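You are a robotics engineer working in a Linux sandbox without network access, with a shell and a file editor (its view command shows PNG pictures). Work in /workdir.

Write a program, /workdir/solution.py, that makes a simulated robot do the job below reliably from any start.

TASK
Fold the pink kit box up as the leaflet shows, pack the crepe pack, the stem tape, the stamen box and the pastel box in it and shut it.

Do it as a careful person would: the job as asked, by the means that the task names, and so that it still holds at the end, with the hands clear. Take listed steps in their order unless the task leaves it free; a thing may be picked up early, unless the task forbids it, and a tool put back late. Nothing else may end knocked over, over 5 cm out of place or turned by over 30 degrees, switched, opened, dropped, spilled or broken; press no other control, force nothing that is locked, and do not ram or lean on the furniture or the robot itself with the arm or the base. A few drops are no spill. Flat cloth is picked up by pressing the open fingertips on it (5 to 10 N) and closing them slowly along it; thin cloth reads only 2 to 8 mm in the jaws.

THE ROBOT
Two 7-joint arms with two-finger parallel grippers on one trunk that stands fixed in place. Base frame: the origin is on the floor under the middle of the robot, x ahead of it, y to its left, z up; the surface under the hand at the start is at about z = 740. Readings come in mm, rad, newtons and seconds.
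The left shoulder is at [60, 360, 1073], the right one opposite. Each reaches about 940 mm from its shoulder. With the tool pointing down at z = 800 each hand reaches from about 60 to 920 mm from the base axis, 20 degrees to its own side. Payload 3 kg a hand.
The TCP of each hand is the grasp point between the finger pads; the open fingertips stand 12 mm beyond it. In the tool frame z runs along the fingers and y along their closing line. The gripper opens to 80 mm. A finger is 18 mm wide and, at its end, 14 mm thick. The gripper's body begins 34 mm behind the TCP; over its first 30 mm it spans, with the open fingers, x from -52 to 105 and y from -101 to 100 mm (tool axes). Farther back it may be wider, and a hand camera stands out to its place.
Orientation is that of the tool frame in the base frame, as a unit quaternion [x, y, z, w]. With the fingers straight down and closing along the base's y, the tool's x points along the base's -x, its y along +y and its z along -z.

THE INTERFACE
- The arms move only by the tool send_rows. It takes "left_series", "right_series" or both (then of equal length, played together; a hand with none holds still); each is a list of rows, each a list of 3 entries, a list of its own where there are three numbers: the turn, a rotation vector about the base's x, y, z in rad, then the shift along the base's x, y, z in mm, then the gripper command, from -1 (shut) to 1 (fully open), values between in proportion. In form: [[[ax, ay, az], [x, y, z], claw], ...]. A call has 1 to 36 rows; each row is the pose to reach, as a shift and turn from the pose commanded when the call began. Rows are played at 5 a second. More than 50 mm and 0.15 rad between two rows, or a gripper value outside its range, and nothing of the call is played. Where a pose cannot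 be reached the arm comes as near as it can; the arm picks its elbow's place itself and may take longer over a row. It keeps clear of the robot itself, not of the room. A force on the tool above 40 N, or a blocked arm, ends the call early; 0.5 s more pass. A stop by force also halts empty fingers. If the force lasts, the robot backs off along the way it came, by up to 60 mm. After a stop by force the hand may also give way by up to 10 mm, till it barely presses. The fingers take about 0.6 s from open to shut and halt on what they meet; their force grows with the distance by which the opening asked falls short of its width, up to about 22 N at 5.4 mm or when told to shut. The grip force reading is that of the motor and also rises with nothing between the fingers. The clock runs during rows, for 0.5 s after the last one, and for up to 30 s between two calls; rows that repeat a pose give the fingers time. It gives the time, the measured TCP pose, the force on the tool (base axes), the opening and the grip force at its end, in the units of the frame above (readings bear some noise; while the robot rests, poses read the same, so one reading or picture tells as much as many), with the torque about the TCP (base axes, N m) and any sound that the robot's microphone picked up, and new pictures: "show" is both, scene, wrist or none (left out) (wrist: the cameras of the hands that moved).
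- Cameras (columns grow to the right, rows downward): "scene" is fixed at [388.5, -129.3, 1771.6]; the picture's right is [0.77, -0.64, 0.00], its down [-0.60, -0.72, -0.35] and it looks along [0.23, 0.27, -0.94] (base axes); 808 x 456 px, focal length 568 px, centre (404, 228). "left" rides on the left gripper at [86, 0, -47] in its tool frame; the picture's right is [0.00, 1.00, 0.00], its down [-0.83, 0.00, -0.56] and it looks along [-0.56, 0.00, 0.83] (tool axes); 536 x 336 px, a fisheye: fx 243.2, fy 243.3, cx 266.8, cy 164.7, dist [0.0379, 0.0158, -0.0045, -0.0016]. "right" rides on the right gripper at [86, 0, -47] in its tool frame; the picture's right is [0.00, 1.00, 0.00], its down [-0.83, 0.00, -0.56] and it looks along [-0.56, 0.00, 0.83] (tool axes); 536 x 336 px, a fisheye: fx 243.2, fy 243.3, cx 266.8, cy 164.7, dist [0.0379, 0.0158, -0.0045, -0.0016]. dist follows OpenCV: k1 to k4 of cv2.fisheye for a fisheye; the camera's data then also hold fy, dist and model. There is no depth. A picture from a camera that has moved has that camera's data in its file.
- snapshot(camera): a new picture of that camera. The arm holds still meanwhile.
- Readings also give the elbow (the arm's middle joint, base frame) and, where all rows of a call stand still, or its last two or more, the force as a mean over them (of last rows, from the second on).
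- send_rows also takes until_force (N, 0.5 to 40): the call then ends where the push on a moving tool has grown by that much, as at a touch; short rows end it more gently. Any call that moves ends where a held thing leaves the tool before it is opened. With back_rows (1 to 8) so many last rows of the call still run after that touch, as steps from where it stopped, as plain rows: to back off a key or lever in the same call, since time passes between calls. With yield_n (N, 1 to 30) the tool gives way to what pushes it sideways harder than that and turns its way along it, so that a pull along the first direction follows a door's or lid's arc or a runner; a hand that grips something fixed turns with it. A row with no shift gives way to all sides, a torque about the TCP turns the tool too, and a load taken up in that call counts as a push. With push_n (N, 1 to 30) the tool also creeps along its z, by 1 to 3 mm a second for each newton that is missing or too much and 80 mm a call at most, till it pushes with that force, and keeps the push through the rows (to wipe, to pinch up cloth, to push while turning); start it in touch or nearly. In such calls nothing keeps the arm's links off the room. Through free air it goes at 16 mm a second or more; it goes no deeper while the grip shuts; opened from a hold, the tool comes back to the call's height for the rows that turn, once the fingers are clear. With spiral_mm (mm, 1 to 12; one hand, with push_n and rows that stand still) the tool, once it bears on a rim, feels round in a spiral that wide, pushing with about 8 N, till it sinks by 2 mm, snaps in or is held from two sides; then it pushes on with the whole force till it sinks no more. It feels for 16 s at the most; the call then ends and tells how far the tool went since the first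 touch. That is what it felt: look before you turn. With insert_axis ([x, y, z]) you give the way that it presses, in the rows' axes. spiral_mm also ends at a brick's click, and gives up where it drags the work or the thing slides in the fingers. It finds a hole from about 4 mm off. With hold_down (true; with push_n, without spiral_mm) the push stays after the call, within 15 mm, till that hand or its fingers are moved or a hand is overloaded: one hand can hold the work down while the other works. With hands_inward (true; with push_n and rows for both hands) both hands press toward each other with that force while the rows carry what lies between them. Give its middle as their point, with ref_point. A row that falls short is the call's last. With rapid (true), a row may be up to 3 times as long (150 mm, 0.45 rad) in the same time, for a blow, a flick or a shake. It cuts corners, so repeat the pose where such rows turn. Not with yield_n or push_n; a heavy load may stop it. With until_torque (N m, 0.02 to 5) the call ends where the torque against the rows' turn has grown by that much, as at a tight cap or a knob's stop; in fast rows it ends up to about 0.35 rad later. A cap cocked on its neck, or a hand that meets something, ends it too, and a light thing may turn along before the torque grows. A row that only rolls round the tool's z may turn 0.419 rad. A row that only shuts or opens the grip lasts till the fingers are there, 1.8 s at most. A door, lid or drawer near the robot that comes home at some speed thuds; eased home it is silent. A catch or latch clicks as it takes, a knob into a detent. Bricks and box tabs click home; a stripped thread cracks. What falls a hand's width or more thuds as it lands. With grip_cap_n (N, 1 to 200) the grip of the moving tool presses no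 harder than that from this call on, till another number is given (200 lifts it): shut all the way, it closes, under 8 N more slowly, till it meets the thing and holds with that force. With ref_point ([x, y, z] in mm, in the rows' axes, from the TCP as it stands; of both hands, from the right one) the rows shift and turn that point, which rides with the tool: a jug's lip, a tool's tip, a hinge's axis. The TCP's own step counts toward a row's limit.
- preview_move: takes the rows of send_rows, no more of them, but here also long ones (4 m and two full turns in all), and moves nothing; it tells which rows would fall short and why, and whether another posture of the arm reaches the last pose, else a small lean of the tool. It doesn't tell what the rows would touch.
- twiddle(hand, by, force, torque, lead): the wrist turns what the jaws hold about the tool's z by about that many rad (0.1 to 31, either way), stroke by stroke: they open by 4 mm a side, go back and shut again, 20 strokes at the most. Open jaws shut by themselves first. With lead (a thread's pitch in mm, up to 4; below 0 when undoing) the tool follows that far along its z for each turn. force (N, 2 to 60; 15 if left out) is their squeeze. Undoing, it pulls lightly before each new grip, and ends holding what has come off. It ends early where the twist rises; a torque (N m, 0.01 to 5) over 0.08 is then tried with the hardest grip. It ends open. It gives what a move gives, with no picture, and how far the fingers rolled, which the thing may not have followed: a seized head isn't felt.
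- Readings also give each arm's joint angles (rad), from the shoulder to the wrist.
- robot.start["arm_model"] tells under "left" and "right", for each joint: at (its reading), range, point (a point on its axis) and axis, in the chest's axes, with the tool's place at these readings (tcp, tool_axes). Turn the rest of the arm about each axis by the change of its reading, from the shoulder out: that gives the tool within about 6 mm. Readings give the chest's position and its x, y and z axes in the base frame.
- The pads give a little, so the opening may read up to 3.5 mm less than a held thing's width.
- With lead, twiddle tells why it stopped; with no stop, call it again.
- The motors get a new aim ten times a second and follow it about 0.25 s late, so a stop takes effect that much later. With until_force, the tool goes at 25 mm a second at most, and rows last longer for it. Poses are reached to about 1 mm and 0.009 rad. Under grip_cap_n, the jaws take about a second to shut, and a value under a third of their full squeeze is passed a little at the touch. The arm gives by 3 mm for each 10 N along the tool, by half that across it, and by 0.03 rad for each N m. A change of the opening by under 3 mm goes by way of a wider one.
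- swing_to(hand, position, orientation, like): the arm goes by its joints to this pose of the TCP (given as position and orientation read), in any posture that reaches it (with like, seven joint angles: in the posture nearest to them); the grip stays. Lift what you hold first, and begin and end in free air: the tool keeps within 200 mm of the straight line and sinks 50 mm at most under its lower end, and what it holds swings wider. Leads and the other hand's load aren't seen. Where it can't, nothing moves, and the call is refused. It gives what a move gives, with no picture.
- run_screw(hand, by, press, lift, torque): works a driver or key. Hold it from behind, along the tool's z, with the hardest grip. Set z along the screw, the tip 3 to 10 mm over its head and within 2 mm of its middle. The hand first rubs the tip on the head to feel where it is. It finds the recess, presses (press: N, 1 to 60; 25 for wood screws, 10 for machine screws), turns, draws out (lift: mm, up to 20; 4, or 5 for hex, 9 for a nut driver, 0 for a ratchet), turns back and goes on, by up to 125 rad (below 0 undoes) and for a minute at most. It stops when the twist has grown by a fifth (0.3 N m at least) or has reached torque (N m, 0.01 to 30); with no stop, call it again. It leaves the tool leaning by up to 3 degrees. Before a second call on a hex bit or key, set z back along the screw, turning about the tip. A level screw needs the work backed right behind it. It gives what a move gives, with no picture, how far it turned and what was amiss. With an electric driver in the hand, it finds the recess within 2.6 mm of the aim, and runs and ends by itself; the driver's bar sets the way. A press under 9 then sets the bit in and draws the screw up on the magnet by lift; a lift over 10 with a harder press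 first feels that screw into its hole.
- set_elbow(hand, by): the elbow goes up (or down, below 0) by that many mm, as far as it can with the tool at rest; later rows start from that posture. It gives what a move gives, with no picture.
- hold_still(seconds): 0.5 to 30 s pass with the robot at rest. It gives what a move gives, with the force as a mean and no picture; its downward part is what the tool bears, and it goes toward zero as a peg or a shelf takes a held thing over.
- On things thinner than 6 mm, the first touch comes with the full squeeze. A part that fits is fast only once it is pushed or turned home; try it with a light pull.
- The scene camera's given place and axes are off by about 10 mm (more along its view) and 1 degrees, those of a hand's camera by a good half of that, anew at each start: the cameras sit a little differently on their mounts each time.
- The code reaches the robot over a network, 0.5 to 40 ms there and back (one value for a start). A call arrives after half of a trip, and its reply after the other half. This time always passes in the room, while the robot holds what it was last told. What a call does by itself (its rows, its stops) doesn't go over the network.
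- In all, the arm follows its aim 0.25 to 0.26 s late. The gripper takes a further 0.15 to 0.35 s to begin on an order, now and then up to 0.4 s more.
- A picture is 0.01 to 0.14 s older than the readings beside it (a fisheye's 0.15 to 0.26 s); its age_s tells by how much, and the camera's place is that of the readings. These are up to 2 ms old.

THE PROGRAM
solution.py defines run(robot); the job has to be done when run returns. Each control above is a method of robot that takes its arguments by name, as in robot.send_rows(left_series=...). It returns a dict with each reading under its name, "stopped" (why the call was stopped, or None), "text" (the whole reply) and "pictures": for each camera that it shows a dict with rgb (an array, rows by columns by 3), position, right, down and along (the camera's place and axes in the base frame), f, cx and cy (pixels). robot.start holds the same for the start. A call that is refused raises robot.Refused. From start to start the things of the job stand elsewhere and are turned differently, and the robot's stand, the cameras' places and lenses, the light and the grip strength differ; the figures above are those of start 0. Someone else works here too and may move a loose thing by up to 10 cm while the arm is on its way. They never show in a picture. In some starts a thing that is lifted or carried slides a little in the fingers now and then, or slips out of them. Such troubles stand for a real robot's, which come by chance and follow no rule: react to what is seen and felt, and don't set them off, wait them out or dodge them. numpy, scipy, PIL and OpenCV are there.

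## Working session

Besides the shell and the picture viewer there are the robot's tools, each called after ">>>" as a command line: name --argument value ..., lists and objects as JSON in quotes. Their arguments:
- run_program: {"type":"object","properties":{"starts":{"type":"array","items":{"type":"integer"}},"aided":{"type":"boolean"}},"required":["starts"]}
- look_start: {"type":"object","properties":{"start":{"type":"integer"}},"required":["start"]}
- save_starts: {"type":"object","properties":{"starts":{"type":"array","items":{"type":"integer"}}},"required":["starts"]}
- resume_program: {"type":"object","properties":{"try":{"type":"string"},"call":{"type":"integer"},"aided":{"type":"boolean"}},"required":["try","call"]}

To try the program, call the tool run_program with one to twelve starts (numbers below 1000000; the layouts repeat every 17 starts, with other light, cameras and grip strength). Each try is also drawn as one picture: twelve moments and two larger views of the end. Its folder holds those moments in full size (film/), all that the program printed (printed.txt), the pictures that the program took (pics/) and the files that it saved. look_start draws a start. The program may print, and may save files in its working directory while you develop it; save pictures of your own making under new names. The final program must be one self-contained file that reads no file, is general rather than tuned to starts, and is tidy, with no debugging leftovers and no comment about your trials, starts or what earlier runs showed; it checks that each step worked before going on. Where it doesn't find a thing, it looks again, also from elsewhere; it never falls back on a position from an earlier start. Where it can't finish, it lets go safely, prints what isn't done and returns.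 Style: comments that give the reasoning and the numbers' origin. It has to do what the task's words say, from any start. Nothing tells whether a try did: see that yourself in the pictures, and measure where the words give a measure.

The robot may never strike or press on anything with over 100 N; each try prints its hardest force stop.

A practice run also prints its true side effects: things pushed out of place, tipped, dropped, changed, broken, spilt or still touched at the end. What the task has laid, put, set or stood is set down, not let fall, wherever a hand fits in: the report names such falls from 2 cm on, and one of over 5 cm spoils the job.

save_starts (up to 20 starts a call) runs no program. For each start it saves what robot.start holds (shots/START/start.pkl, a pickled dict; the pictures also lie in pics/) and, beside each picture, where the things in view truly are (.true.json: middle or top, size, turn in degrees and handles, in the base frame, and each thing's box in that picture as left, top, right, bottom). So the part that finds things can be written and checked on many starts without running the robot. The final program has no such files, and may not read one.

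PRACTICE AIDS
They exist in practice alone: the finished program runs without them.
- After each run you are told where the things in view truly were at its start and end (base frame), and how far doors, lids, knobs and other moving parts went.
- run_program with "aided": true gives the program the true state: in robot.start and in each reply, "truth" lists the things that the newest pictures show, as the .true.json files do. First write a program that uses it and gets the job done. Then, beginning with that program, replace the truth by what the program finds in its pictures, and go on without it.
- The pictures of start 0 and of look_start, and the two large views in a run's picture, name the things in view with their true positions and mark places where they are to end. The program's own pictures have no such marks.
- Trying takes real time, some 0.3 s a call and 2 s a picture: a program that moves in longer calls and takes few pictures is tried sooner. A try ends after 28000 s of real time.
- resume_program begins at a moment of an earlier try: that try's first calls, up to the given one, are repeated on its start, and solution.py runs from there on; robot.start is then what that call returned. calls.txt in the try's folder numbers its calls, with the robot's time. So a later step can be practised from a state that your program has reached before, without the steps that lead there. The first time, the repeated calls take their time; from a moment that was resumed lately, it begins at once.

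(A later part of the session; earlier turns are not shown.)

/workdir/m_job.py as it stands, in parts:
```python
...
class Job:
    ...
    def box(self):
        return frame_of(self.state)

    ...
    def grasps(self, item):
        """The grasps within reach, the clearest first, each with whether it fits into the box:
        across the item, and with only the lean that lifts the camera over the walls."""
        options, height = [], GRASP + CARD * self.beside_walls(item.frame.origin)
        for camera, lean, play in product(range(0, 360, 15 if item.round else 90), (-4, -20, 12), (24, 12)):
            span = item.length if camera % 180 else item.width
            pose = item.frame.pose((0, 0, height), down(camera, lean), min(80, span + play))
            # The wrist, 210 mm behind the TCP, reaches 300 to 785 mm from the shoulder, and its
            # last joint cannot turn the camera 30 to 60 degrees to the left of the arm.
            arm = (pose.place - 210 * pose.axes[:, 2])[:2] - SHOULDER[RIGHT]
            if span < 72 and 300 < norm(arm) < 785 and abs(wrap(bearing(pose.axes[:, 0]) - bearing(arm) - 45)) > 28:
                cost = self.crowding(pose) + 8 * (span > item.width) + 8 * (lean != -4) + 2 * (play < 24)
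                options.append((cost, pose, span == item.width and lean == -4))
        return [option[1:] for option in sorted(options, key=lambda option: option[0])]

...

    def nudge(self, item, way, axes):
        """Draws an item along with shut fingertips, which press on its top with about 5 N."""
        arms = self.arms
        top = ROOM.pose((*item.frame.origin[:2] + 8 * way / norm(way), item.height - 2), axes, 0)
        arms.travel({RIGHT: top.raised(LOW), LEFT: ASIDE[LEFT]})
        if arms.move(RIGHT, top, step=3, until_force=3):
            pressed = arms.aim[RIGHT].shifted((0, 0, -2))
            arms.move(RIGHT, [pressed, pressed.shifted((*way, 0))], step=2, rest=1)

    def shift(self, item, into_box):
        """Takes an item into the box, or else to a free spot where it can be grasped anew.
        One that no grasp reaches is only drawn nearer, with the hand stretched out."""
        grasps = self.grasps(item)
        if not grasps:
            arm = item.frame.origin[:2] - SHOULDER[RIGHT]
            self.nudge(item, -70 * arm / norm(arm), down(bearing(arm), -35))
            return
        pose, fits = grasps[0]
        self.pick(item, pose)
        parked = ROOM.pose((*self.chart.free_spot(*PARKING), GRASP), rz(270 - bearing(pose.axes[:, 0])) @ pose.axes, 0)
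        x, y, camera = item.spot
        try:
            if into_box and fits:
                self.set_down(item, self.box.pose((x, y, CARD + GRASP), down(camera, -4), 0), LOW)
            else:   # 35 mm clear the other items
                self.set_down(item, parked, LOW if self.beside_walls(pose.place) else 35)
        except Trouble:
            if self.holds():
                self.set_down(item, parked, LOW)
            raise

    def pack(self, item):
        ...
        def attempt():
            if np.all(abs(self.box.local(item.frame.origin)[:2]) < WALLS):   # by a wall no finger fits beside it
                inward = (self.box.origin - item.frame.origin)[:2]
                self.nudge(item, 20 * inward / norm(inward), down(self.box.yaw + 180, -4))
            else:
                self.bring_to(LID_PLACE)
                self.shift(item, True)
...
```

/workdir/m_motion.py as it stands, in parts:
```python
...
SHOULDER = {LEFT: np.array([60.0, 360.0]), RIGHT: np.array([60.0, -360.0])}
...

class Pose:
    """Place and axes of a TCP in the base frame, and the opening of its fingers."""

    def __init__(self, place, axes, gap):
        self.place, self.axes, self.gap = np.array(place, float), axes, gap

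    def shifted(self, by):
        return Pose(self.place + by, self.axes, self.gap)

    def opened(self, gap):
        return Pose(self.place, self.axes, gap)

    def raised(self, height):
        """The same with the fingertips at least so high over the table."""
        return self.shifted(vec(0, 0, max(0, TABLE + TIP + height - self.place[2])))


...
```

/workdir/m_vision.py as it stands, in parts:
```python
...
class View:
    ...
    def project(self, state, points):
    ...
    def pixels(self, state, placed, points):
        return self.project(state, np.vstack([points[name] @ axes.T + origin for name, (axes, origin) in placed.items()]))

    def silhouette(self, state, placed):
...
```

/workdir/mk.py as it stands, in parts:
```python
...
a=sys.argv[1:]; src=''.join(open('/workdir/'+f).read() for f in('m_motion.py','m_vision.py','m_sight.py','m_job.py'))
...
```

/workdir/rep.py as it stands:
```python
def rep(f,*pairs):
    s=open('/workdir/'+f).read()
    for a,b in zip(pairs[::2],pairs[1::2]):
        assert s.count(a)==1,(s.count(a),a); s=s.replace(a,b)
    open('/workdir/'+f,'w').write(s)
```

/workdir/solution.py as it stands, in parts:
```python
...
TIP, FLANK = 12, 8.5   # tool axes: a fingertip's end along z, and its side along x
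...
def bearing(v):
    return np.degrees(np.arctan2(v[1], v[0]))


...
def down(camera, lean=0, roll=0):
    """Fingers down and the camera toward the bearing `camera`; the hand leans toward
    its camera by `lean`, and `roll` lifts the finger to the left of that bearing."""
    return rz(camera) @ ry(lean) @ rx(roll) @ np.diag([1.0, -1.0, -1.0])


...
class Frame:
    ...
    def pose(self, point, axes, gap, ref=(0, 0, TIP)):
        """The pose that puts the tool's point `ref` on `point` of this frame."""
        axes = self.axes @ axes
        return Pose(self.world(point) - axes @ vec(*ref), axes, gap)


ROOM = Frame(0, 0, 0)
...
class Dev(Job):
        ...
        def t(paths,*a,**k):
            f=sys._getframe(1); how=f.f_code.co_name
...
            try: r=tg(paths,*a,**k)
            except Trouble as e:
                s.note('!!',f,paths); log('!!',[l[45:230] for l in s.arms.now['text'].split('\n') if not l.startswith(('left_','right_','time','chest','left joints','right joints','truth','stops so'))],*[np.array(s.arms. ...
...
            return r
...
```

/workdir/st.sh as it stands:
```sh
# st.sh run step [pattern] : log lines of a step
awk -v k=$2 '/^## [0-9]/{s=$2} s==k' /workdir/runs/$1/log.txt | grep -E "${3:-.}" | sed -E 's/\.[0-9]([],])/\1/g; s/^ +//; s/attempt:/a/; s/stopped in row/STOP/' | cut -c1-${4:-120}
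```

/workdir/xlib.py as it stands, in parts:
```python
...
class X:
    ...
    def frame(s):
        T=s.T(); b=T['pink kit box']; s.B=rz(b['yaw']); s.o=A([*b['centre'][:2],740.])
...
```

```bash
cd /workdir; cat m_sight.py; cat mk.py; cat dev.py; cat tr.sh
```

```text
def misfit(views, state):
    """How much bare table the model covers, as a share of the pink that it covers."""
    placed = folded(state)
    masks = [view.silhouette(state, placed) > 0 for view in views]
    return ((100 + sum(view.table[mask].sum() for view, mask in zip(views, masks)))
            / (1 + sum(view.pink[mask].sum() for view, mask in zip(views, masks))))


def search(views, state, turns):
    """Finds the box anywhere on the table, from first guesses that are turned by `turns`."""
    score = partial(agreement, views)
    x, y = GRID[peak(cv2.GaussianBlur(from_above(views, state, [view.pink for view in views]), (0, 0), 16))]
    return max((climb(score, {**state, "x": x, "y": y, "yaw": state["yaw"] + by}, {"x": 40, "y": 40, "yaw": 15}, 3)
                for by in turns), key=score)


def track(views, state, watched=()):
    """Follows the box from its expected state. The `watched` creases are tried at all angles;
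    a degree off the expected one costs 3 pixels, so a hidden panel keeps its angle."""
    score = partial(agreement, views)
    state = climb(score, state, {"x": 6, "y": 6, "yaw": 2}, 2)
    for name in watched:
        expected = state[name]
        state = max(({**state, name: angle} for angle in (expected, *range(-10, 105, 10))),
                    key=lambda trial: score(trial) - 3 * abs(trial[name] - expected))
    return fit(views, state, {"x": 5, "y": 5, "yaw": 2, **{name: 3 for name in PANELS if state[name]}})


# ---------------------------------------------------------------- the items and how they are seen

CELL = 5   # of a grid over all of the table that the arms reach
GRID = np.stack(np.meshgrid(np.arange(150.0, 1050, CELL), np.arange(-550.0, 700, CELL), indexing="ij"), axis=-1)


def peak(image):
    return np.unravel_index(np.argmax(image), image.shape)


def disc(middle, radius):
    return norm(GRID - middle[:2], axis=-1) < radius


def from_above(views, state, masks, height=0):
    """For each cell of a plane over the table, the share of its views in which a mask is set."""
    points = np.insert(GRID.reshape(-1, 2), 2, TABLE + height, axis=1)
    hits = seen = 0
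    for view, mask in zip(views, masks):
        pixels = view.project(state, points).reshape(GRID.shape)
        clear = np.all((pixels > (40, 0)) & (pixels < (496, FINGER_ROW)), axis=-1)   # within the lens's circle
        hits, seen = hits + clear * sample(mask.astype(np.float32), pixels), seen + clear
    return (hits / np.maximum(seen, 1)).astype(np.float32)


class Chart:
    """What some views show of the table top, cell by cell."""

    def __init__(self, views, state):
        self.bare = from_above(views, state, [view.table for view in views])
        self.card = from_above(views, state, [view.pink for view in views])
        # A table is convex, so whatever lies outside its hull is floor or furniture.
        solid = cv2.morphologyEx(np.uint8(self.bare > 0.6), cv2.MORPH_OPEN, np.ones((3, 3)))
        patches = cv2.findContours(solid, cv2.RETR_EXTERNAL, cv2.CHAIN_APPROX_SIMPLE)[0]
        self.top = np.zeros_like(solid)
        if patches:
            cv2.fillConvexPoly(self.top, cv2.convexHull(max(patches, key=cv2.contourArea)), 1)

    def room(self, points, size):
        """How far the points keep from things of `size` or more, the box aside; below 0 within one."""
        things = np.uint8(self.bare + self.card < 0.4) * self.top
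        things = cv2.morphologyEx(things, cv2.MORPH_OPEN, np.ones((size // CELL,) * 2))
        room = cv2.distanceTransform(1 - things, cv2.DIST_L2, 5) - cv2.distanceTransform(things, cv2.DIST_L2, 5)
        return CELL * sample(room, (points[:, 1::-1] - GRID[0, 0, ::-1]) / CELL).min()

    def free_spot(self, low, high):
        """The place within a rectangle that has most bare table round it."""
        room = CELL * cv2.distanceTransform(cv2.medianBlur(np.uint8(self.bare > 0.4), 3), cv2.DIST_L2, 5)
        return GRID[peak(room * np.all((GRID >= low) & (GRID <= high), axis=-1))]


class Item:
    """`colour` is its hue against the table's, the hue's spread and its least strength;
    `spot` its place in the box and the bearing of its length there."""

    def __init__(self, name, size, colour, spot):
        self.name, self.colour, self.spot = name, colour, spot
        self.length, self.width, self.height = size
        self.round = self.length == self.width
        outline = [(cos(a), sin(a)) for a in range(0, 360, 20)] if self.round else symmetric((1, -1), (1, 1))
        self.corners = np.array([(x / 2, y / 2, z) for x, y in outline for z in (0, 1)]) * size
        self.frame = None

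    def silhouette(self, view, state):
        pixels = view.project(state, frame_of(state).world(self.corners))
        return view.drawn([cv2.convexHull(pixels.astype(np.float32))]).astype(np.float32)

    def find(self, views, state, region):
        """Lays the item's outline on the region's densest patch of its colour. None if there is none."""
        masks = [view.hued(*self.colour).astype(np.float32) for view in views]
        coloured = from_above(views, state, masks, self.height) * region
        densest = GRID[peak(cv2.GaussianBlur(coloured, (0, 0), self.length / 3 / CELL))]
        near = disc(densest, self.length)   # a label may part the colour
        x, y = np.average(GRID[near], axis=0, weights=coloured[near] + 1e-6)
        # White labels cover up to two thirds of a top, so other colours count little against it.
        votes = [cv2.GaussianBlur(mask, (0, 0), 1.5) - 0.2 for mask in masks]

        def score(trial):
            return sum(float(np.vdot(self.silhouette(view, trial), vote)) for view, vote in zip(views, votes))
        best = max((climb(score, {**state, "x": x, "y": y, "yaw": yaw}, {"x": 6, "y": 6, "yaw": 12}, 5)
                    for yaw in (0, 60, 120)), key=score)
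        shapes = [self.silhouette(view, best) for view in views]
        # In one view at least, the colour must fill a fifth of the outline, and be more than a speck.
        if any(np.vdot(shape, mask) > 100 + 0.2 * shape.sum() for shape, mask in zip(shapes, masks)):
            return frame_of(best)
        return None


# In packing order. The spots leave room for the fingers, which are 26 mm thick at the walls' top.
ITEMS = (("crepe pack", (110, 42, 17), (-38, 14, 0.35), (15, 42, 180)),
         ("pastel box", (70, 32, 16), (130, 25, 0.2), (-3, -24, -90)),
         ("stamen box", (55, 36, 17), (-79, 11, 0.4), (50, -20, 180)),
         ("stem tape", (48, 48, 16), (-122, 22, 0.35), (-53, -15, 190)))
GRASP = 8   # the fingertips go halfway down an item; in the box the hand's body then clears the walls
# mk.py [last]            dev build from the beginning
# mk.py RUN first [last]  dev build resuming RUN at step first
# mk.py final
import sys,pickle,py_compile,glob
a=sys.argv[1:]; src=''.join(open('/workdir/'+f).read() for f in('m_motion.py','m_vision.py','m_sight.py','m_job.py'))
if a!=['final']:
    saved,first,last=None,0,99
    if a and '_' in a[0]:
        first=int(a[1]); saved=pickle.load(open(f'/workdir/runs/{a[0]}/rec.pkl','rb'))[0][first]; a=a[2:]; print('call',saved['n'])
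    if a: last=int(a[0])
    src+=open('/workdir/dev.py').read()+f'SAVED={saved!r}\nFIRST,LAST={first},{last}\n'
open('/workdir/solution.py','w').write(src); py_compile.compile('/workdir/solution.py',doraise=True)


import sys,pickle,time,traceback
DROP={}
LOG=open('log.txt','w')
def log(*a):
    print(*[str(np.round(np.asarray(x,float),1).tolist()).replace(' ','') if isinstance(x,(np.ndarray,float,np.floating)) else x for x in a],file=LOG,flush=True)
ab=lambda n:''.join(w[0] for w in n.split())
class Counted:
    def __init__(s,r,n): s.r,s.n,s.start,s.Refused,s.TT=r,n,r.start,r.Refused,{}; s.eat(r.start)
    def eat(s,o):
        s.TT.update({t['name'].replace('pink kit box ','').replace('lid wing','wing').replace('lid flap','flap'):t for t in o.get('truth',[])})
        for c,p in o.get('pictures',{}).items(): p['n']=s.n
    def __getattr__(s,k):
        def f(**a):
            o=getattr(s.r,k)(**a); s.n+=1; s.eat(o)
            if 'left the tool' in (o.get('stopped') or ''): log('!!',s.n,o['stopped'][:70])
            return o
        return f
class Dev(Job):
    def __init__(s,robot):
        super().__init__(robot); s.old=[]; s.rec=[]
        tg=s.arms.together
        def t(paths,*a,**k):
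            f=sys._getframe(1); how=f.f_code.co_name
            while f.f_code.co_name in('move','travel','rise','go'): f=f.f_back
            try: r=tg(paths,*a,**k)
            except Trouble as e:
                s.note('!!',f,paths); log('!!',[l[45:230] for l in s.arms.now['text'].split('\n') if not l.startswith(('left_','right_','time','chest','left joints','right joints','truth','stops so'))],*[np.array(s.arms.now[h+'_joint angles']) for h in paths]); raise
            if how not in('travel','rise','go') and f.f_code.co_name!='let_go': s.note('  ',f,paths)
            return r
        s.arms.together=t
        sg=s.arms.straighten
        def straighten():
            a=s.arms; J=lambda:[vec(*a.now[h+'_joint angles'])[[0,1,2,6]] for h in HANDS]+[a.measured(h).place-a.aim[h].place for h in HANDS]; b=J(); t=a.now['time']; sg(); log('J',s.robot.n,*b,'>',*J(),a.now['time']-t)
        s.arms.straighten=straighten
    def true(s):
        T=s.robot.TT
        if 'pink kit box' not in T: return ''
        b=T['pink kit box']; p=[ab(n)+'=%.0f'%t['now'] for n,t in sorted(T.items()) if abs(t.get('now',0))>.9]; old,s.old=s.old,p
        return ' '.join([*(str(int(v)) for v in [*b['centre'],b['yaw'],b.get('tilt',0)]),'|',*[w for w in p if w not in old],*[w.split('=')[0]+'=0' for w in old if w.split('=')[0] not in [q.split('=')[0] for q in p]]])
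    def note(s,pre,f,hs):
        a=s.arms
        log(pre,s.robot.n,'%s:%d'%(f.f_code.co_name,f.f_lineno),*[x for h in hs for x in (h[0].upper(),s.box.local(a.measured(h).place+12*a.measured(h).axes[:,2]),'F',a.force(h)@s.box.axes,'g%.1f'%a.now[h+'_opening'])],s.true(),*[l[:60] for l in a.now['text'].split('\n') if not l.startswith(('left','right','time','chest','truth','stop'))],(a.now['stopped'] or '')[:50])
    def until(s,done,attempt,look,**k):
        def at():
            try: attempt()
            except Trouble as e: log('!! attempt:',s.robot.n,str(e)[:70]); raise
        return super().until(done,at,look,**k)
    def set_down(s,item,pose,height):
        if item.name in DROP and height==LOW:
            x,y,c=DROP.pop(item.name); s.arms.travel({RIGHT:s.box.pose((x,y,LOW),down(c,-4),0)},step=25); s.arms.move(RIGHT,s.arms.aim[RIGHT].opened(80),rest=3); s.arms.move(RIGHT,s.arms.aim[RIGHT].opened(0),rest=3)
        return super().set_down(item,pose,height)
    def seen(s,what,views,st):
        T=s.robot.TT; b=T.get('pink kit box')
        log(what,s.robot.n,vec(*(st[k] for k in PLACE)),*(['d',vec(*(st[k] for k in PLACE))-[*b['centre'][:2],b['yaw']]] if b else []),'mis%.3f'%misfit(views,st),
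            *[ab(n)+'=%.0f'%st[n]+('/%.0f'%T[n]['now'] if n in T else '') for n in PANELS if (abs(st[n]-T[n].get('now',0))>3.5 if n in T else abs(st[n]-s.shown.get(n,0))>3)])
        s.shown=dict(st)
    shown={}
def hook(j):
    global track,fit
    tr,ft,fd=track,fit,Item.find
    def track(views,state,*a,**k):
        st=tr(views,state,*a,**k); j.seen('V '+sys._getframe(1).f_code.co_name,views,st)
        j.rec.append(('track',[(v.hand,v.picture['n'],v.picture['position']) for v in views],dict(state),a,dict(st),dict(j.robot.TT))); return st
    def fit(views,state,doubt,*a):
        st=ft(views,state,doubt,*a)
        if sys._getframe(1).f_code.co_name=='calibrate':
            j.seen('V cal',views,st); log('V mount',vec(*(st[k]*(1 if k[1]<3 else 10) for k in MOUNT[views[0].hand])))
            j.rec.append(('cal',[(v.hand,v.picture['n'],v.picture['position']) for v in views],dict(state),(doubt,*a),dict(st),dict(j.robot.TT)))
        return st
    def find(it,views,state,region):
        f=fd(it,views,state,region); t=j.robot.TT.get(it.name)
        log('I',j.robot.n,it.name,len(views),f and vec(*f.origin[:2],f.yaw),*(['d',vec(*(f.origin[:2]-t['centre'][:2]),0 if it.round else wrap(f.yaw-t['yaw'],180)),t['centre'][2]] if f and t else []))
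        j.rec.append(('find',[(v.hand,v.picture['n'],v.picture['position']) for v in views],dict(state),it.name,f and (*f.origin[:2],f.yaw),dict(j.robot.TT))); return f
    Item.find=find
def run(robot):
    r=Counted(robot,SAVED['n'] if SAVED else 0); j=Dev(r); hook(j); marks={}
    if SAVED:
        j.state,j.table=SAVED['state'],SAVED['table']
    steps=list(j.steps()); k=-1
    try:
        for k,(name,step) in enumerate(steps):
            if not FIRST<=k<LAST: continue
            marks[k]=dict(n=r.n,state={a:float(b) for a,b in j.state.items()},table={a:complex(b) for a,b in j.table.items()})
            log('##',k,name,r.n,'t=%.0f'%j.arms.now['time'])
            if name.startswith(('pack','make')) and not j.chart: j.survey()
            step()
        else:
            log('## DONE',r.n,'t=%.0f'%j.arms.now['time'])
    except Trouble as e: log('## FAILED',k,e); print('FAILED',k,e)
    except Exception: log('## ERROR',traceback.format_exc()[-600:]); print('ERROR')
    pickle.dump((marks,j.rec,j.table),open('rec.pkl','wb'))
    j.let_go(); j.arms.travel(ASIDE,height=HIGH)
# troubles of runs with prefix $1
for d in /workdir/runs/$1*; do echo "== $(basename $d) $(grep '^##' $d/log.txt | tail -1)"; awk '/^## /{s=$2} /^!! (attempt|[0-9])/{print s": "$0}' $d/log.txt | cut -c1-${2:-125}; done
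```

```bash
cd /workdir; cat > lint.py <<'E'
import ast,builtins,symtable,sys,re
src=open('solution.py').read()
top=symtable.symtable(src,'s','exec')
defined={s.get_name() for s in top.get_symbols() if s.is_assigned() or s.is_imported() or s.is_namespace()}
used=set()
def walk(t):
    for s in t.get_symbols():
        if s.is_referenced() and (s.is_global() or t is top):
            used.add(s.get_name())
            if s.get_name() not in defined and not hasattr(builtins,s.get_name()): print('undefined',s.get_name(),t.get_name())
    for c in t.get_children(): walk(c)
walk(top)
print('unused globals',defined-used)
tree=ast.parse(src)
for f in ast.walk(tree):
    if isinstance(f,ast.FunctionDef):
        st={n.id for n in ast.walk(f) if isinstance(n,ast.Name) and isinstance(n.ctx,ast.Store)}|{a.arg for a in f.args.args}
        ld={n.id for n in ast.walk(f) if isinstance(n,ast.Name) and isinstance(n.ctx,ast.Load)}
        if st-ld-{'_','self'}: print('unused local',f.name,st-ld)
attrs={n.attr for n in ast.walk(tree) if isinstance(n,ast.Attribute) and isinstance(n.ctx,ast.Load)}
sto={n.attr for n in ast.walk(tree) if isinstance(n,ast.Attribute) and isinstance(n.ctx,ast.Store)}
meths={f.name for c in ast.walk(tree) if isinstance(c,ast.ClassDef) for f in c.body if isinstance(f,ast.FunctionDef)}
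print('unused attrs',(meths|sto)-attrs-{'__init__'})
own={n.attr for n in ast.walk(tree) if isinstance(n,ast.Attribute) and ((isinstance(n.value,ast.Name) and n.value.id in('self','arms','flap','item','view','pose','panel','job')) or (isinstance(n.value,ast.Attribute) and n.value.attr in ('arms','box','chart','frame')))}
print('unknown attrs',own-meths-sto)
for i,l in enumerate(src.split('\n')):
    if len(l)>120: print('long',i+1)
E
python - <<'E'
from rep import rep
rep('m_motion.py','''class Pose:
''','''def within_reach(hand, place, near, far):
    """The x and y nearest to a place that lie between two distances from a shoulder."""
    arm = place[:2] - SHOULDER[hand]
    return SHOULDER[hand] + arm * np.clip(norm(arm), near, far) / norm(arm)


class Pose:
''')
rep('m_vision.py','''        return self.project(state, np.vstack([points[name] @ axes.T + origin for name, (axes, origin) in placed.items()]))
''','''        in_room = [points[name] @ axes.T + origin for name, (axes, origin) in placed.items()]
        return self.project(state, np.vstack(in_room))
''')
E
python mk.py final; python lint.py; python mk.py; sed -i 's/300 < norm(arm) < 785/300 < norm(arm) < 715/' solution.py; grep -n "< 715" solution.py
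```

```text
unused globals {'run'}
unused attrs set()
unknown attrs set()
1025:            if span < 72 and 300 < norm(arm) < 715 and abs(wrap(bearing(pose.axes[:, 0]) - bearing(arm) - 45)) > 28:
```

>>> run_program --starts '[17,20,27]' --aided true

```text
start 17: the program ran to its end; ended at 1299 s after 640 calls; force stops 0; side effects: none; picture: runs/048_start17/film.png
truly, at the start (base frame, mm): pink kit box middle [522.0, 206.0, 741.0], turned 34.0 degrees; crepe pack middle [540.0, -92.0, 748.0], turned -94.0 degrees; pink kit box inside top [521.0, 208.0, 743.0], turned 34.0 degrees; stem tape middle [672.0, -89.0, 748.0], turned 32.0 degrees; stamen box middle [692.0, -177.0, 748.0], turned 21.0 degrees; pastel box middle [855.0, -106.0, 748.0], turned -90.0 degrees; pink kit box right side middle [619.0, 272.0, 741.0], turned to 0.0 degrees (shut 90.0, open 0.0); pink kit box right front ear middle [679.0, 183.0, 741.0], turned to -0.0 degrees (shut 90.0, open 0.0); pink kit box front wall middle [582.0, 118.0, 741.0], turned to -0.0 degrees (shut 90.0, open 0.0); pink kit box right back ear middle [559.0, 360.0, 741.0], turned to 0.0 degrees (shut 90.0, open 0.0); pink kit box back wall middle [461.0, 295.0, 741.0], turned to -0.0 degrees (shut 90.0, open 0.0); pink kit box wall top middle [598.0, 94.0, 741.0], turned to -0.0 degrees (shut 90.0, open 0.0); pink kit box inner wall middle [614.0, 70.0, 741.0], turned to -0.0 degrees (shut 90.0, open 0.0); pink kit box left side middle [424.0, 141.0, 741.0], turned to 0.0 degrees (shut 90.0, open 0.0); pink kit box left front ear middle [485.0, 52.0, 741.0], turned to -0.0 degrees (shut 90.0, open 0.0); pink kit box left back ear middle [365.0, 229.0, 741.0], turned to 0.0 degrees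 (shut 90.0, open 0.0)
truly, at the end (base frame, mm): pink kit box middle [472.0, 169.0, 741.0], turned 10.0 degrees; crepe pack middle [476.0, 214.0, 751.0], turned -170.0 degrees; pink kit box inside top [471.0, 171.0, 743.0], turned 10.0 degrees; stem tape middle [672.0, -89.0, 748.0], turned 32.0 degrees; stamen box middle [692.0, -177.0, 748.0], turned 21.0 degrees; pastel box middle [836.0, -135.0, 748.0], turned -89.0 degrees; pink kit box lid flap middle [421.0, 453.0, 762.0], turned to 81.0 degrees (shut 90.0, open 0.0); pink kit box right lid wing middle [531.0, 396.0, 758.0], turned to 55.9 degrees (shut 90.0, open 0.0); pink kit box lid middle [435.0, 375.0, 742.0], turned to -0.0 degrees (shut 90.0, open 0.0); pink kit box left lid wing middle [350.0, 363.0, 761.0], turned to 93.3 degrees (shut 90.0, open 0.0); pink kit box wall top middle [485.0, 92.0, 793.0], turned to 87.4 degrees (shut 90.0, open 0.0); pink kit box front wall middle [486.0, 88.0, 767.0], turned to 89.4 degrees (shut 90.0, open 0.0); pink kit box inner wall middle [485.0, 96.0, 768.0], turned to 91.8 degrees (shut 90.0, open 0.0); pink kit box back wall middle [453.0, 275.0, 742.0], turned to 0.0 degrees (shut 90.0, open 0.0); pink kit box right back ear middle [520.0, 259.0, 767.0], turned to 87.2 degrees (shut 90.0, open 0.0); pink kit box left back ear middle [395.0, 236.0, 767.0], turned to 87.2 degrees (shut 90.0, open 0.0)
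truly, parts that move: pink kit box right side turns from 90 (shut) to 0 (open) degrees: 0 at the start, -0.1 to 144.2 on the way, 89.8 at the end; pink kit box right front ear turns from 90 (shut) to 0 (open) degrees: -0 at the start, -22.4 to 146.7 on the way, 89.6 at the end; pink kit box front wall turns from 90 (shut) to 0 (open) degrees: -0 at the start, -0 to 90.5 on the way, 89.4 at the end; pink kit box right back ear turns from 90 (shut) to 0 (open) degrees: 0 at the start, -22.4 to 147.6 on the way, 87.2 at the end; pink kit box back wall turns from 90 (shut) to 0 (open) degrees: -0 at the start, -0.5 to 2 on the way, 0 at the end; pink kit box wall top turns from 90 (shut) to 0 (open) degrees: -0 at the start, -0 to 150.3 on the way, 87.4 at the end; pink kit box inner wall turns from 90 (shut) to 0 (open) degrees: -0 at the start, -0 to 110.1 on the way, 91.8 at the end; pink kit box left side turns from 90 (shut) to 0 (open) degrees: 0 at the start, 0 to 144.1 on the way, 89.1 at the end
FAILED 14 the result is not seen

start 20: the program ran to its end; ended at 1282 s after 620 calls; force stops 0; side effects: none; picture: runs/048_start20/film.png
truly, at the start (base frame, mm): pink kit box middle [687.0, 181.0, 741.0], turned 6.0 degrees; crepe pack middle [700.0, -131.0, 748.0], turned -78.0 degrees; pink kit box inside top [687.0, 183.0, 743.0], turned 6.0 degrees; stem tape middle [498.0, -167.0, 748.0], turned 178.0 degrees; stamen box middle [808.0, -77.0, 748.0], turned -85.0 degrees; pastel box middle [575.0, -84.0, 748.0], turned -96.0 degrees; pink kit box left back ear middle [560.0, 275.0, 741.0], turned to 0.0 degrees (shut 90.0, open 0.0); pink kit box left side middle [571.0, 169.0, 741.0], turned to 0.0 degrees (shut 90.0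, open 0.0); pink kit box left lid wing middle [558.0, 381.0, 741.0], turned to 0.0 degrees (shut 90.0, open 0.0); pink kit box back wall middle [676.0, 288.0, 741.0], turned to -0.0 degrees (shut 90.0, open 0.0); pink kit box left front ear middle [583.0, 62.0, 741.0], turned to -0.0 degrees (shut 90.0, open 0.0); pink kit box lid middle [665.0, 389.0, 741.0], turned to 0.0 degrees (shut 90.0, open 0.0); pink kit box front wall middle [699.0, 75.0, 741.0], turned to -0.0 degrees (shut 90.0, open 0.0); pink kit box lid flap middle [654.0, 486.0, 741.0], turned to 0.0 degrees (shut 90.0, open 0.0); pink kit box wall top middle [702.0, 46.0, 741.0], turned to -0.0 degrees (shut 90.0, open 0.0); pink kit box right back ear middle [792.0, 300.0, 741.0], turned to 0.0 degrees (shut 90.0, open 0.0)
truly, at the end (base frame, mm): pink kit box inside top [477.0, 168.0, 743.0], turned 12.0 degrees; pink kit box wall top middle [494.0, 90.0, 792.0], turned to 91.0 degrees (shut 90.0, open 0.0); pink kit box front wall middle [495.0, 86.0, 767.0], turned to 89.4 degrees (shut 90.0, open 0.0); pink kit box inner wall middle [493.0, 93.0, 767.0], turned to 88.2 degrees (shut 90.0, open 0.0); pink kit box back wall middle [461.0, 246.0, 767.0], turned to 90.3 degrees (shut 90.0, open 0.0); pink kit box left side middle [388.0, 147.0, 767.0], turned to 89.5 degrees (shut 90.0, open 0.0); pink kit box left lid wing middle [393.0, 151.0, 770.0], turned to 91.8 degrees (shut 90.0, open 0.0); pink kit box lid middle [477.0, 171.0, 789.0], turned to 92.0 degrees (shut 90.0, open 0.0)
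truly, parts that move: pink kit box left back ear turns from 90 (shut) to 0 (open) degrees: 0 at the start, -19.6 to 146 on the way, 89.8 at the end; pink kit box left side turns from 90 (shut) to 0 (open) degrees: 0 at the start, 0 to 143.2 on the way, 89.5 at the end; pink kit box left lid wing turns from 90 (shut) to 0 (open) degrees: 0 at the start, 0 to 153.8 on the way, 91.8 at the end; pink kit box back wall turns from 90 (shut) to 0 (open) degrees: -0 at the start, -1 to 90.5 on the way, 90.3 at the end; pink kit box left front ear turns from 90 (shut) to 0 (open) degrees: -0 at the start, -19.6 to 147.3 on the way, 89.6 at the end; pink kit box lid turns from 90 (shut) to 0 (open) degrees: 0 at the start, -0.6 to 92 on the way, 92 at the end; pink kit box front wall turns from 90 (shut) to 0 (open) degrees: -0 at the start, -0 to 90.5 on the way, 89.4 at the end; pink kit box lid flap turns from 90 (shut) to 0 (open) degrees: 0 at the start, 0 to 136 on the way, 88.2 at the end

start 27: the program ran to its end; ended at 1218 s after 595 calls; force stops 1, the hardest at 40 N; side effects: none; picture: runs/048_start27/film.png
truly, at the start (base frame, mm): pink kit box middle [544.0, 242.0, 741.0], turned 15.0 degrees; crepe pack middle [454.0, -173.0, 748.0], turned 82.0 degrees; pink kit box inside top [543.0, 244.0, 743.0], turned 15.0 degrees; stem tape middle [639.0, -7.0, 748.0], turned 92.0 degrees; stamen box middle [697.0, -186.0, 748.0], turned -143.0 degrees; pastel box middle [818.0, -116.0, 748.0], turned 144.0 degrees; pink kit box right side middle [657.0, 272.0, 741.0], turned to 0.0 degrees (shut 90.0, open 0.0); pink kit box back wall middle [516.0, 346.0, 741.0], turned to -0.0 degrees (shut 90.0, open 0.0); pink kit box right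 back ear middle [630.0, 375.0, 741.0], turned to 0.0 degrees (shut 90.0, open 0.0); pink kit box front wall middle [571.0, 138.0, 741.0], turned to -0.0 degrees (shut 90.0, open 0.0); pink kit box right front ear middle [684.0, 168.0, 741.0], turned to -0.0 degrees (shut 90.0, open 0.0); pink kit box left side middle [430.0, 212.0, 741.0], turned to 0.0 degrees (shut 90.0, open 0.0); pink kit box wall top middle [578.0, 110.0, 741.0], turned to -0.0 degrees (shut 90.0, open 0.0); pink kit box left back ear middle [403.0, 316.0, 741.0], turned to 0.0 degrees (shut 90.0, open 0.0); pink kit box lid middle [490.0, 444.0, 741.0], turned to 0.0 degrees (shut 90.0, open 0.0); pink kit box inner wall middle [586.0, 83.0, 741.0], turned to -0.0 degrees (shut 90.0, open 0.0)
truly, at the end (base frame, mm): pink kit box middle [472.0, 163.0, 742.0], turned 11.0 degrees; pink kit box inside top [472.0, 165.0, 743.0], turned 11.0 degrees; pink kit box wall top middle [487.0, 86.0, 792.0], turned to 95.1 degrees (shut 90.0, open 0.0); pink kit box front wall middle [487.0, 82.0, 767.0], turned to 89.5 degrees (shut 90.0, open 0.0); pink kit box inner wall middle [486.0, 89.0, 767.0], turned to 84.1 degrees (shut 90.0, open 0.0); pink kit box lid flap middle [485.0, 93.0, 765.0], turned to 88.2 degrees (shut 90.0, open 0.0); pink kit box back wall middle [457.0, 243.0, 767.0], turned to 90.5 degrees (shut 90.0, open 0.0); pink kit box left side middle [382.0, 146.0, 767.0], turned to 89.8 degrees (shut 90.0, open 0.0); pink kit box left lid wing middle [387.0, 149.0, 769.0], turned to 92.7 degrees (shut 90.0, open 0.0); pink kit box lid middle [471.0, 167.0, 789.0], turned to 92.0 degrees (shut 90.0, open 0.0)
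truly, parts that move: pink kit box right side turns from 90 (shut) to 0 (open) degrees: 0 at the start, 0 to 144.6 on the way, 89.8 at the end; pink kit box back wall turns from 90 (shut) to 0 (open) degrees: -0 at the start, -0.3 to 90.5 on the way, 90.5 at the end; pink kit box right back ear turns from 90 (shut) to 0 (open) degrees: 0 at the start, -23.6 to 146.9 on the way, 86.8 at the end; pink kit box front wall turns from 90 (shut) to 0 (open) degrees: -0 at the start, -0 to 90.6 on the way, 89.5 at the end; pink kit box right front ear turns from 90 (shut) to 0 (open) degrees: -0 at the start, -23.6 to 148 on the way, 89.6 at the end; pink kit box left side turns from 90 (shut) to 0 (open) degrees: 0 at the start, 0 to 142.5 on the way, 89.8 at the end; pink kit box wall top turns from 90 (shut) to 0 (open) degrees: -0 at the start, -0 to 150.6 on the way, 95.1 at the end; pink kit box left back ear turns from 90 (shut) to 0 (open) degrees: 0 at the start, -17.7 to 147.7 on the way, 90 at the end
Looking again: an arm has met something.
```

```bash
cd /workdir; sh tr.sh 048; sh st.sh 048_start17 14 'nudge|pastel' 170 | head -50; grep -c nudge runs/048_start2*/log.txt
```

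```text
== 048_start17 ## FAILED 14 the result is not seen
== 048_start20 ## DONE 616 t=1275
== 048_start27 ## DONE 591 t=1212
1: !! 74 stroke:818 L [88.7,123.2,5.6] F [-0.3,-0.0,0.8] g40.1 R [-31.1,-80.7,5.4] F [0.1,1.1,1.9] g39.9 538 274 741 66 0 | s
1: !! attempt: 74 an arm has met something
## 14 pack the pastel box 456 t=916
458 nudge:1064 R [320,-339,21] F [-0,-0,0] g0.1 472 169 741 10 0 | STOP 22 (right hand): the force on the t
460 nudge:1066 R [250,-348,19] F [-1,0,-0] g0.1 472 169 741 10 0 | 
I 474 pastel box 3 [852,-106,-87] d [-0,2,3] 748.0
476 nudge:1064 R [318,-341,21] F [0,-0,0] g0.1 472 169 741 10 0 | STOP 23 (right hand): the force on the t
478 nudge:1066 R [248,-350,18] F [0,0,-0] g0.1 472 169 741 10 0 | 
I 492 pastel box 3 [847,-111,-90] d [-0,1,0] 748.0
494 nudge:1064 R [312,-345,21] F [0,-0,0] g0.0 472 169 741 10 0 | STOP 22 (right hand): the force on the t
496 nudge:1066 R [243,-354,19] F [-0,0,0] g0.0 472 169 741 10 0 | 
I 510 pastel box 3 [847,-116,-87] d [-0,1,3] 748.0
512 nudge:1064 R [311,-350,21] F [-1,0,0] g0.2 472 169 741 10 0 | STOP 22 (right hand): the force on the t
514 nudge:1066 R [242,-358,19] F [-0,1,0] g0.2 472 169 741 10 0 | 
I 528 pastel box 3 [849,-115,-90] d [0,2,0] 748.0
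530 nudge:1064 R [313,-349,21] F [0,-0,0] g0.0 472 169 741 10 0 | STOP 23 (right hand): the force on the t
532 nudge:1066 R [244,-357,18] F [-0,-0,-0] g0.0 472 169 741 10 0 | 
I 546 pastel box 3 [844,-119,-90] d [-0,1,0] 748.0
548 nudge:1064 R [308,-353,21] F [-0,-0,0] g0.3 472 169 741 10 0 | STOP 23 (right hand): the force on the t
550 nudge:1066 R [239,-361,20] F [0,-0,-0] g0.3 472 169 741 10 0 | 
I 564 pastel box 3 [841,-122,-90] d [-0,2,0] 748.0
566 nudge:1064 R [304,-354,21] F [-0,0,0] g0.0 472 169 741 10 0 | STOP 23 (right hand): the force on the t
568 nudge:1066 R [234,-362,18] F [0,0,-0] g0.0 472 169 741 10 0 | 
I 582 pastel box 3 [840,-124,-90] d [-1,3,0] 748.0
584 nudge:1064 R [303,-357,21] F [-1,-0,0] g0.0 472 169 741 10 0 | STOP 23 (right hand): the force on the t
586 nudge:1066 R [234,-364,19] F [-1,0,0] g0.0 472 169 741 10 0 | 
I 600 pastel box 3 [842,-127,-90] d [-0,2,0] 748.0
602 nudge:1064 R [305,-360,21] F [0,0,-0] g0.1 472 169 741 10 0 | STOP 23 (right hand): the force on the t
604 nudge:1066 R [234,-367,19] F [-0,0,-0] g0.1 472 169 741 10 0 | 
I 618 pastel box 3 [834,-131,-89] d [-1,2,0] 748.0
620 nudge:1064 R [295,-362,21] F [0,-0,-0] g0.0 472 169 741 10 0 | STOP 22 (right hand): the force on the t
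622 nudge:1066 R [225,-369,20] F [0,-0,0] g0.0 472 169 741 10 0 | 
I 636 pastel box 3 [836,-131,-90] d [-0,3,-1] 748.0
runs/048_start20/log.txt:1
runs/048_start27/log.txt:2
```

```bash
cd /workdir; grep -B2 -A8 nudge runs/048_start20/log.txt | cut -c1-150 | head -20; grep -B2 -A6 nudge runs/048_start27/log.txt | cut -c1-150 | head -20
python - <<'E'
from rep import rep
rep('m_job.py','''    def nudge(self, item, way, axes):
        """Draws an item along with shut fingertips, which press on its top with about 5 N."""
        arms = self.arms
        top = ROOM.pose((*item.frame.origin[:2] + 8 * way / norm(way), item.height - 2), axes, 0)
''','''    def nudge(self, item, way, axes, ahead):
        """Draws an item along with shut fingertips, which stand so far `ahead` of its middle
        and press on its top with about 5 N."""
        arms = self.arms
        top = ROOM.pose((*item.frame.origin[:2] + ahead * way / norm(way), item.height - 2), axes, 0)
''','''down(bearing(arm), -35))
''','''down(bearing(arm), -35), -FLANK)
''','''down(self.box.yaw + 180, -4))
''','''down(self.box.yaw + 180, -4), FLANK)
''')
E
python mk.py 048_start17 14 15;  sed -i 's/300 < norm(arm) < 785/300 < norm(arm) < 715/' solution.py
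```

```text
I 497 stem tape 3 [498.8,-168.7,1.5] d [0.8,-1.7,0.0] 748.0
## 15 pack the stamen box 497 t=1005
   499 nudge:1064 R [282.4,-302.2,15.4] F [1.0,0.0,-0.4] g0.0 471 168 741 10 0 | 
J 513 [-0.4,-0.3,-0.1,-1.5] [0.5,0.1,-0.0,-0.9] [-0.2,0.2,0.4] [0.2,0.2,0.4] > [-0.4,-0.3,-0.1,-1.5] [0.5,0.1,-0.0,-0.9] [-0.2,0.2,0.4] [0.2,0.2,0.4] 
V has_moved 513 [470.6,166.1,10.3] d [-0.4,-1.9,0.3] mis0.005 rfe=85/90 lfe=82/90 wt=95/84
I 513 stamen box 3 [745.6,-107.4,90.0] d [0.6,-1.4,1.0] 748.0
I 513 stem tape 3 [498.4,-168.6,-0.8] d [0.4,-1.6,0.0] 748.0
I 516 stamen box 1 [745.2,-107.4,90.0] d [0.2,-1.4,1.0] 748.0
   517 pick:1042 R [220.7,-319.3,8.0] F [-0.4,-0.7,-0.7] g60.0 471 168 741 10 0 | 
   518 pick:1044 R [220.4,-318.9,7.7] F [0.0,-0.1,-0.0] g34.5 471 168 741 10 0 | 
   520 set_down:1055 R [97.0,-411.4,7.5] F [-0.6,0.6,0.2] g34.5 471 168 741 10 0 | stopped in row 8 (right hand): the force on the to
I 449 stem tape 3 [638.2,-5.9,-6.8] d [-0.8,1.1,0.0] 748.0
## 14 pack the pastel box 449 t=907
   451 nudge:1064 R [284.6,-341.4,21.3] F [0.3,0.2,0.3] g0.0 470 167 741 10 0 | stopped in row 23 (right hand): the force on the t
   453 nudge:1066 R [215.5,-350.9,21.3] F [0.9,-0.7,3.8] g0.0 470 167 741 10 0 | 
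J 467 [-0.4,-0.2,-0.1,-1.5] [0.7,0.1,-0.2,-0.9] [0.0,0.6,-0.3] [-0.4,-0.8,0.2] > [-0.4,-0.2,-0.1,-1.5] [0.6,0.1,-0.1,-0.9] [0.1,0.5,-0.5] [0.6,-0.3,0.
V has_moved 467 [469.6,167.1,10.5] d [-0.4,0.1,0.5] mis0.004 lfe=83/90 wt=88/84
I 467 pastel box 3 [751.5,-136.9,-36.0] d [-0.5,0.1,0.0] 748.0
I 467 stamen box 3 [696.9,-185.6,39.0] d [-0.1,0.4,2.0] 748.0
I 467 stem tape 3 [638.3,-5.4,0.0] d [-0.7,1.6,0.0] 748.0
I 470 pastel box 1 [750.3,-136.1,-36.0] d [-1.7,0.9,0.0] 748.0
call 456
```

>>> resume_program --try "048_start17" --call 456 --aided true

```text
start 17: the program ran to its end; ended at 1049 s after 75 calls; force stops 0; side effects: none; picture: runs/049_start17/film.png
truly, at the start (base frame, mm): pink kit box middle [522.0, 206.0, 741.0], turned 34.0 degrees; crepe pack middle [540.0, -92.0, 748.0], turned -94.0 degrees; pink kit box inside top [521.0, 208.0, 743.0], turned 34.0 degrees; stem tape middle [672.0, -89.0, 748.0], turned 32.0 degrees; stamen box middle [692.0, -177.0, 748.0], turned 21.0 degrees; pastel box middle [855.0, -106.0, 748.0], turned -90.0 degrees; pink kit box right side middle [619.0, 272.0, 741.0], turned to 0.0 degrees (shut 90.0, open 0.0); pink kit box right front ear middle [679.0, 183.0, 741.0], turned to -0.0 degrees (shut 90.0, open 0.0); pink kit box front wall middle [582.0, 118.0, 741.0], turned to -0.0 degrees (shut 90.0, open 0.0); pink kit box right back ear middle [559.0, 360.0, 741.0], turned to 0.0 degrees (shut 90.0, open 0.0); pink kit box back wall middle [461.0, 295.0, 741.0], turned to -0.0 degrees (shut 90.0, open 0.0); pink kit box wall top middle [598.0, 94.0, 741.0], turned to -0.0 degrees (shut 90.0, open 0.0); pink kit box inner wall middle [614.0, 70.0, 741.0], turned to -0.0 degrees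 (shut 90.0, open 0.0); pink kit box left side middle [424.0, 141.0, 741.0], turned to 0.0 degrees (shut 90.0, open 0.0); pink kit box left front ear middle [485.0, 52.0, 741.0], turned to -0.0 degrees (shut 90.0, open 0.0); pink kit box left back ear middle [365.0, 229.0, 741.0], turned to 0.0 degrees (shut 90.0, open 0.0)
truly, at the end (base frame, mm): pink kit box middle [472.0, 169.0, 741.0], turned 10.0 degrees; crepe pack middle [476.0, 214.0, 751.0], turned -170.0 degrees; pink kit box inside top [471.0, 171.0, 743.0], turned 10.0 degrees; stem tape middle [672.0, -89.0, 748.0], turned 32.0 degrees; stamen box middle [692.0, -177.0, 748.0], turned 21.0 degrees; pastel box middle [473.0, 144.0, 751.0], turned 100.0 degrees; pink kit box lid flap middle [421.0, 453.0, 762.0], turned to 81.0 degrees (shut 90.0, open 0.0); pink kit box right lid wing middle [531.0, 396.0, 758.0], turned to 55.9 degrees (shut 90.0, open 0.0); pink kit box lid middle [435.0, 375.0, 742.0], turned to -0.0 degrees (shut 90.0, open 0.0); pink kit box left lid wing middle [350.0, 363.0, 761.0], turned to 93.3 degrees (shut 90.0, open 0.0); pink kit box wall top middle [485.0, 92.0, 793.0], turned to 87.4 degrees (shut 90.0, open 0.0); pink kit box left front ear middle [424.0, 81.0, 767.0], turned to 89.6 degrees (shut 90.0, open 0.0); pink kit box front wall middle [486.0, 88.0, 767.0], turned to 89.4 degrees (shut 90.0, open 0.0); pink kit box inner wall middle [485.0, 96.0, 768.0], turned to 91.8 degrees (shut 90.0, open 0.0); pink kit box back wall middle [453.0, 275.0, 742.0], turned to 0.0 degrees (shut 90.0, open 0.0); pink kit box right back ear middle [520.0, 259.0, 767.0], turned to 87.2 degrees (shut 90.0, open 0.0)
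truly, parts that move: pink kit box right side turns from 90 (shut) to 0 (open) degrees: 0 at the start, -0.1 to 144.2 on the way, 89.8 at the end; pink kit box right front ear turns from 90 (shut) to 0 (open) degrees: -0 at the start, -22.4 to 146.7 on the way, 89.6 at the end; pink kit box front wall turns from 90 (shut) to 0 (open) degrees: -0 at the start, -0 to 90.5 on the way, 89.4 at the end; pink kit box right back ear turns from 90 (shut) to 0 (open) degrees: 0 at the start, -22.4 to 147.6 on the way, 87.2 at the end; pink kit box back wall turns from 90 (shut) to 0 (open) degrees: -0 at the start, -0.5 to 2 on the way, 0 at the end; pink kit box wall top turns from 90 (shut) to 0 (open) degrees: -0 at the start, -0 to 150.3 on the way, 87.4 at the end; pink kit box inner wall turns from 90 (shut) to 0 (open) degrees: -0 at the start, -0 to 110.1 on the way, 91.8 at the end; pink kit box left side turns from 90 (shut) to 0 (open) degrees: 0 at the start, 0 to 144.1 on the way, 89.1 at the end
```

```bash
cd /workdir; python mk.py final; python lint.py; grep -n "< 785\|< 715\|truth\|open(" solution.py; wc -l solution.py; md5sum solution.py; cp solution.py final_v1.py; ls runs | tail -5
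```

```text
unused globals {'run'}
unused attrs set()
unknown attrs set()
1025:            if span < 72 and 300 < norm(arm) < 785 and abs(wrap(bearing(pose.axes[:, 0]) - bearing(arm) - 45)) > 28:
1203 solution.py
9d8c679e04e42e0c390a6ca93bc6fb63  solution.py
047_start27
048_start17
048_start20
048_start27
049_start17
```

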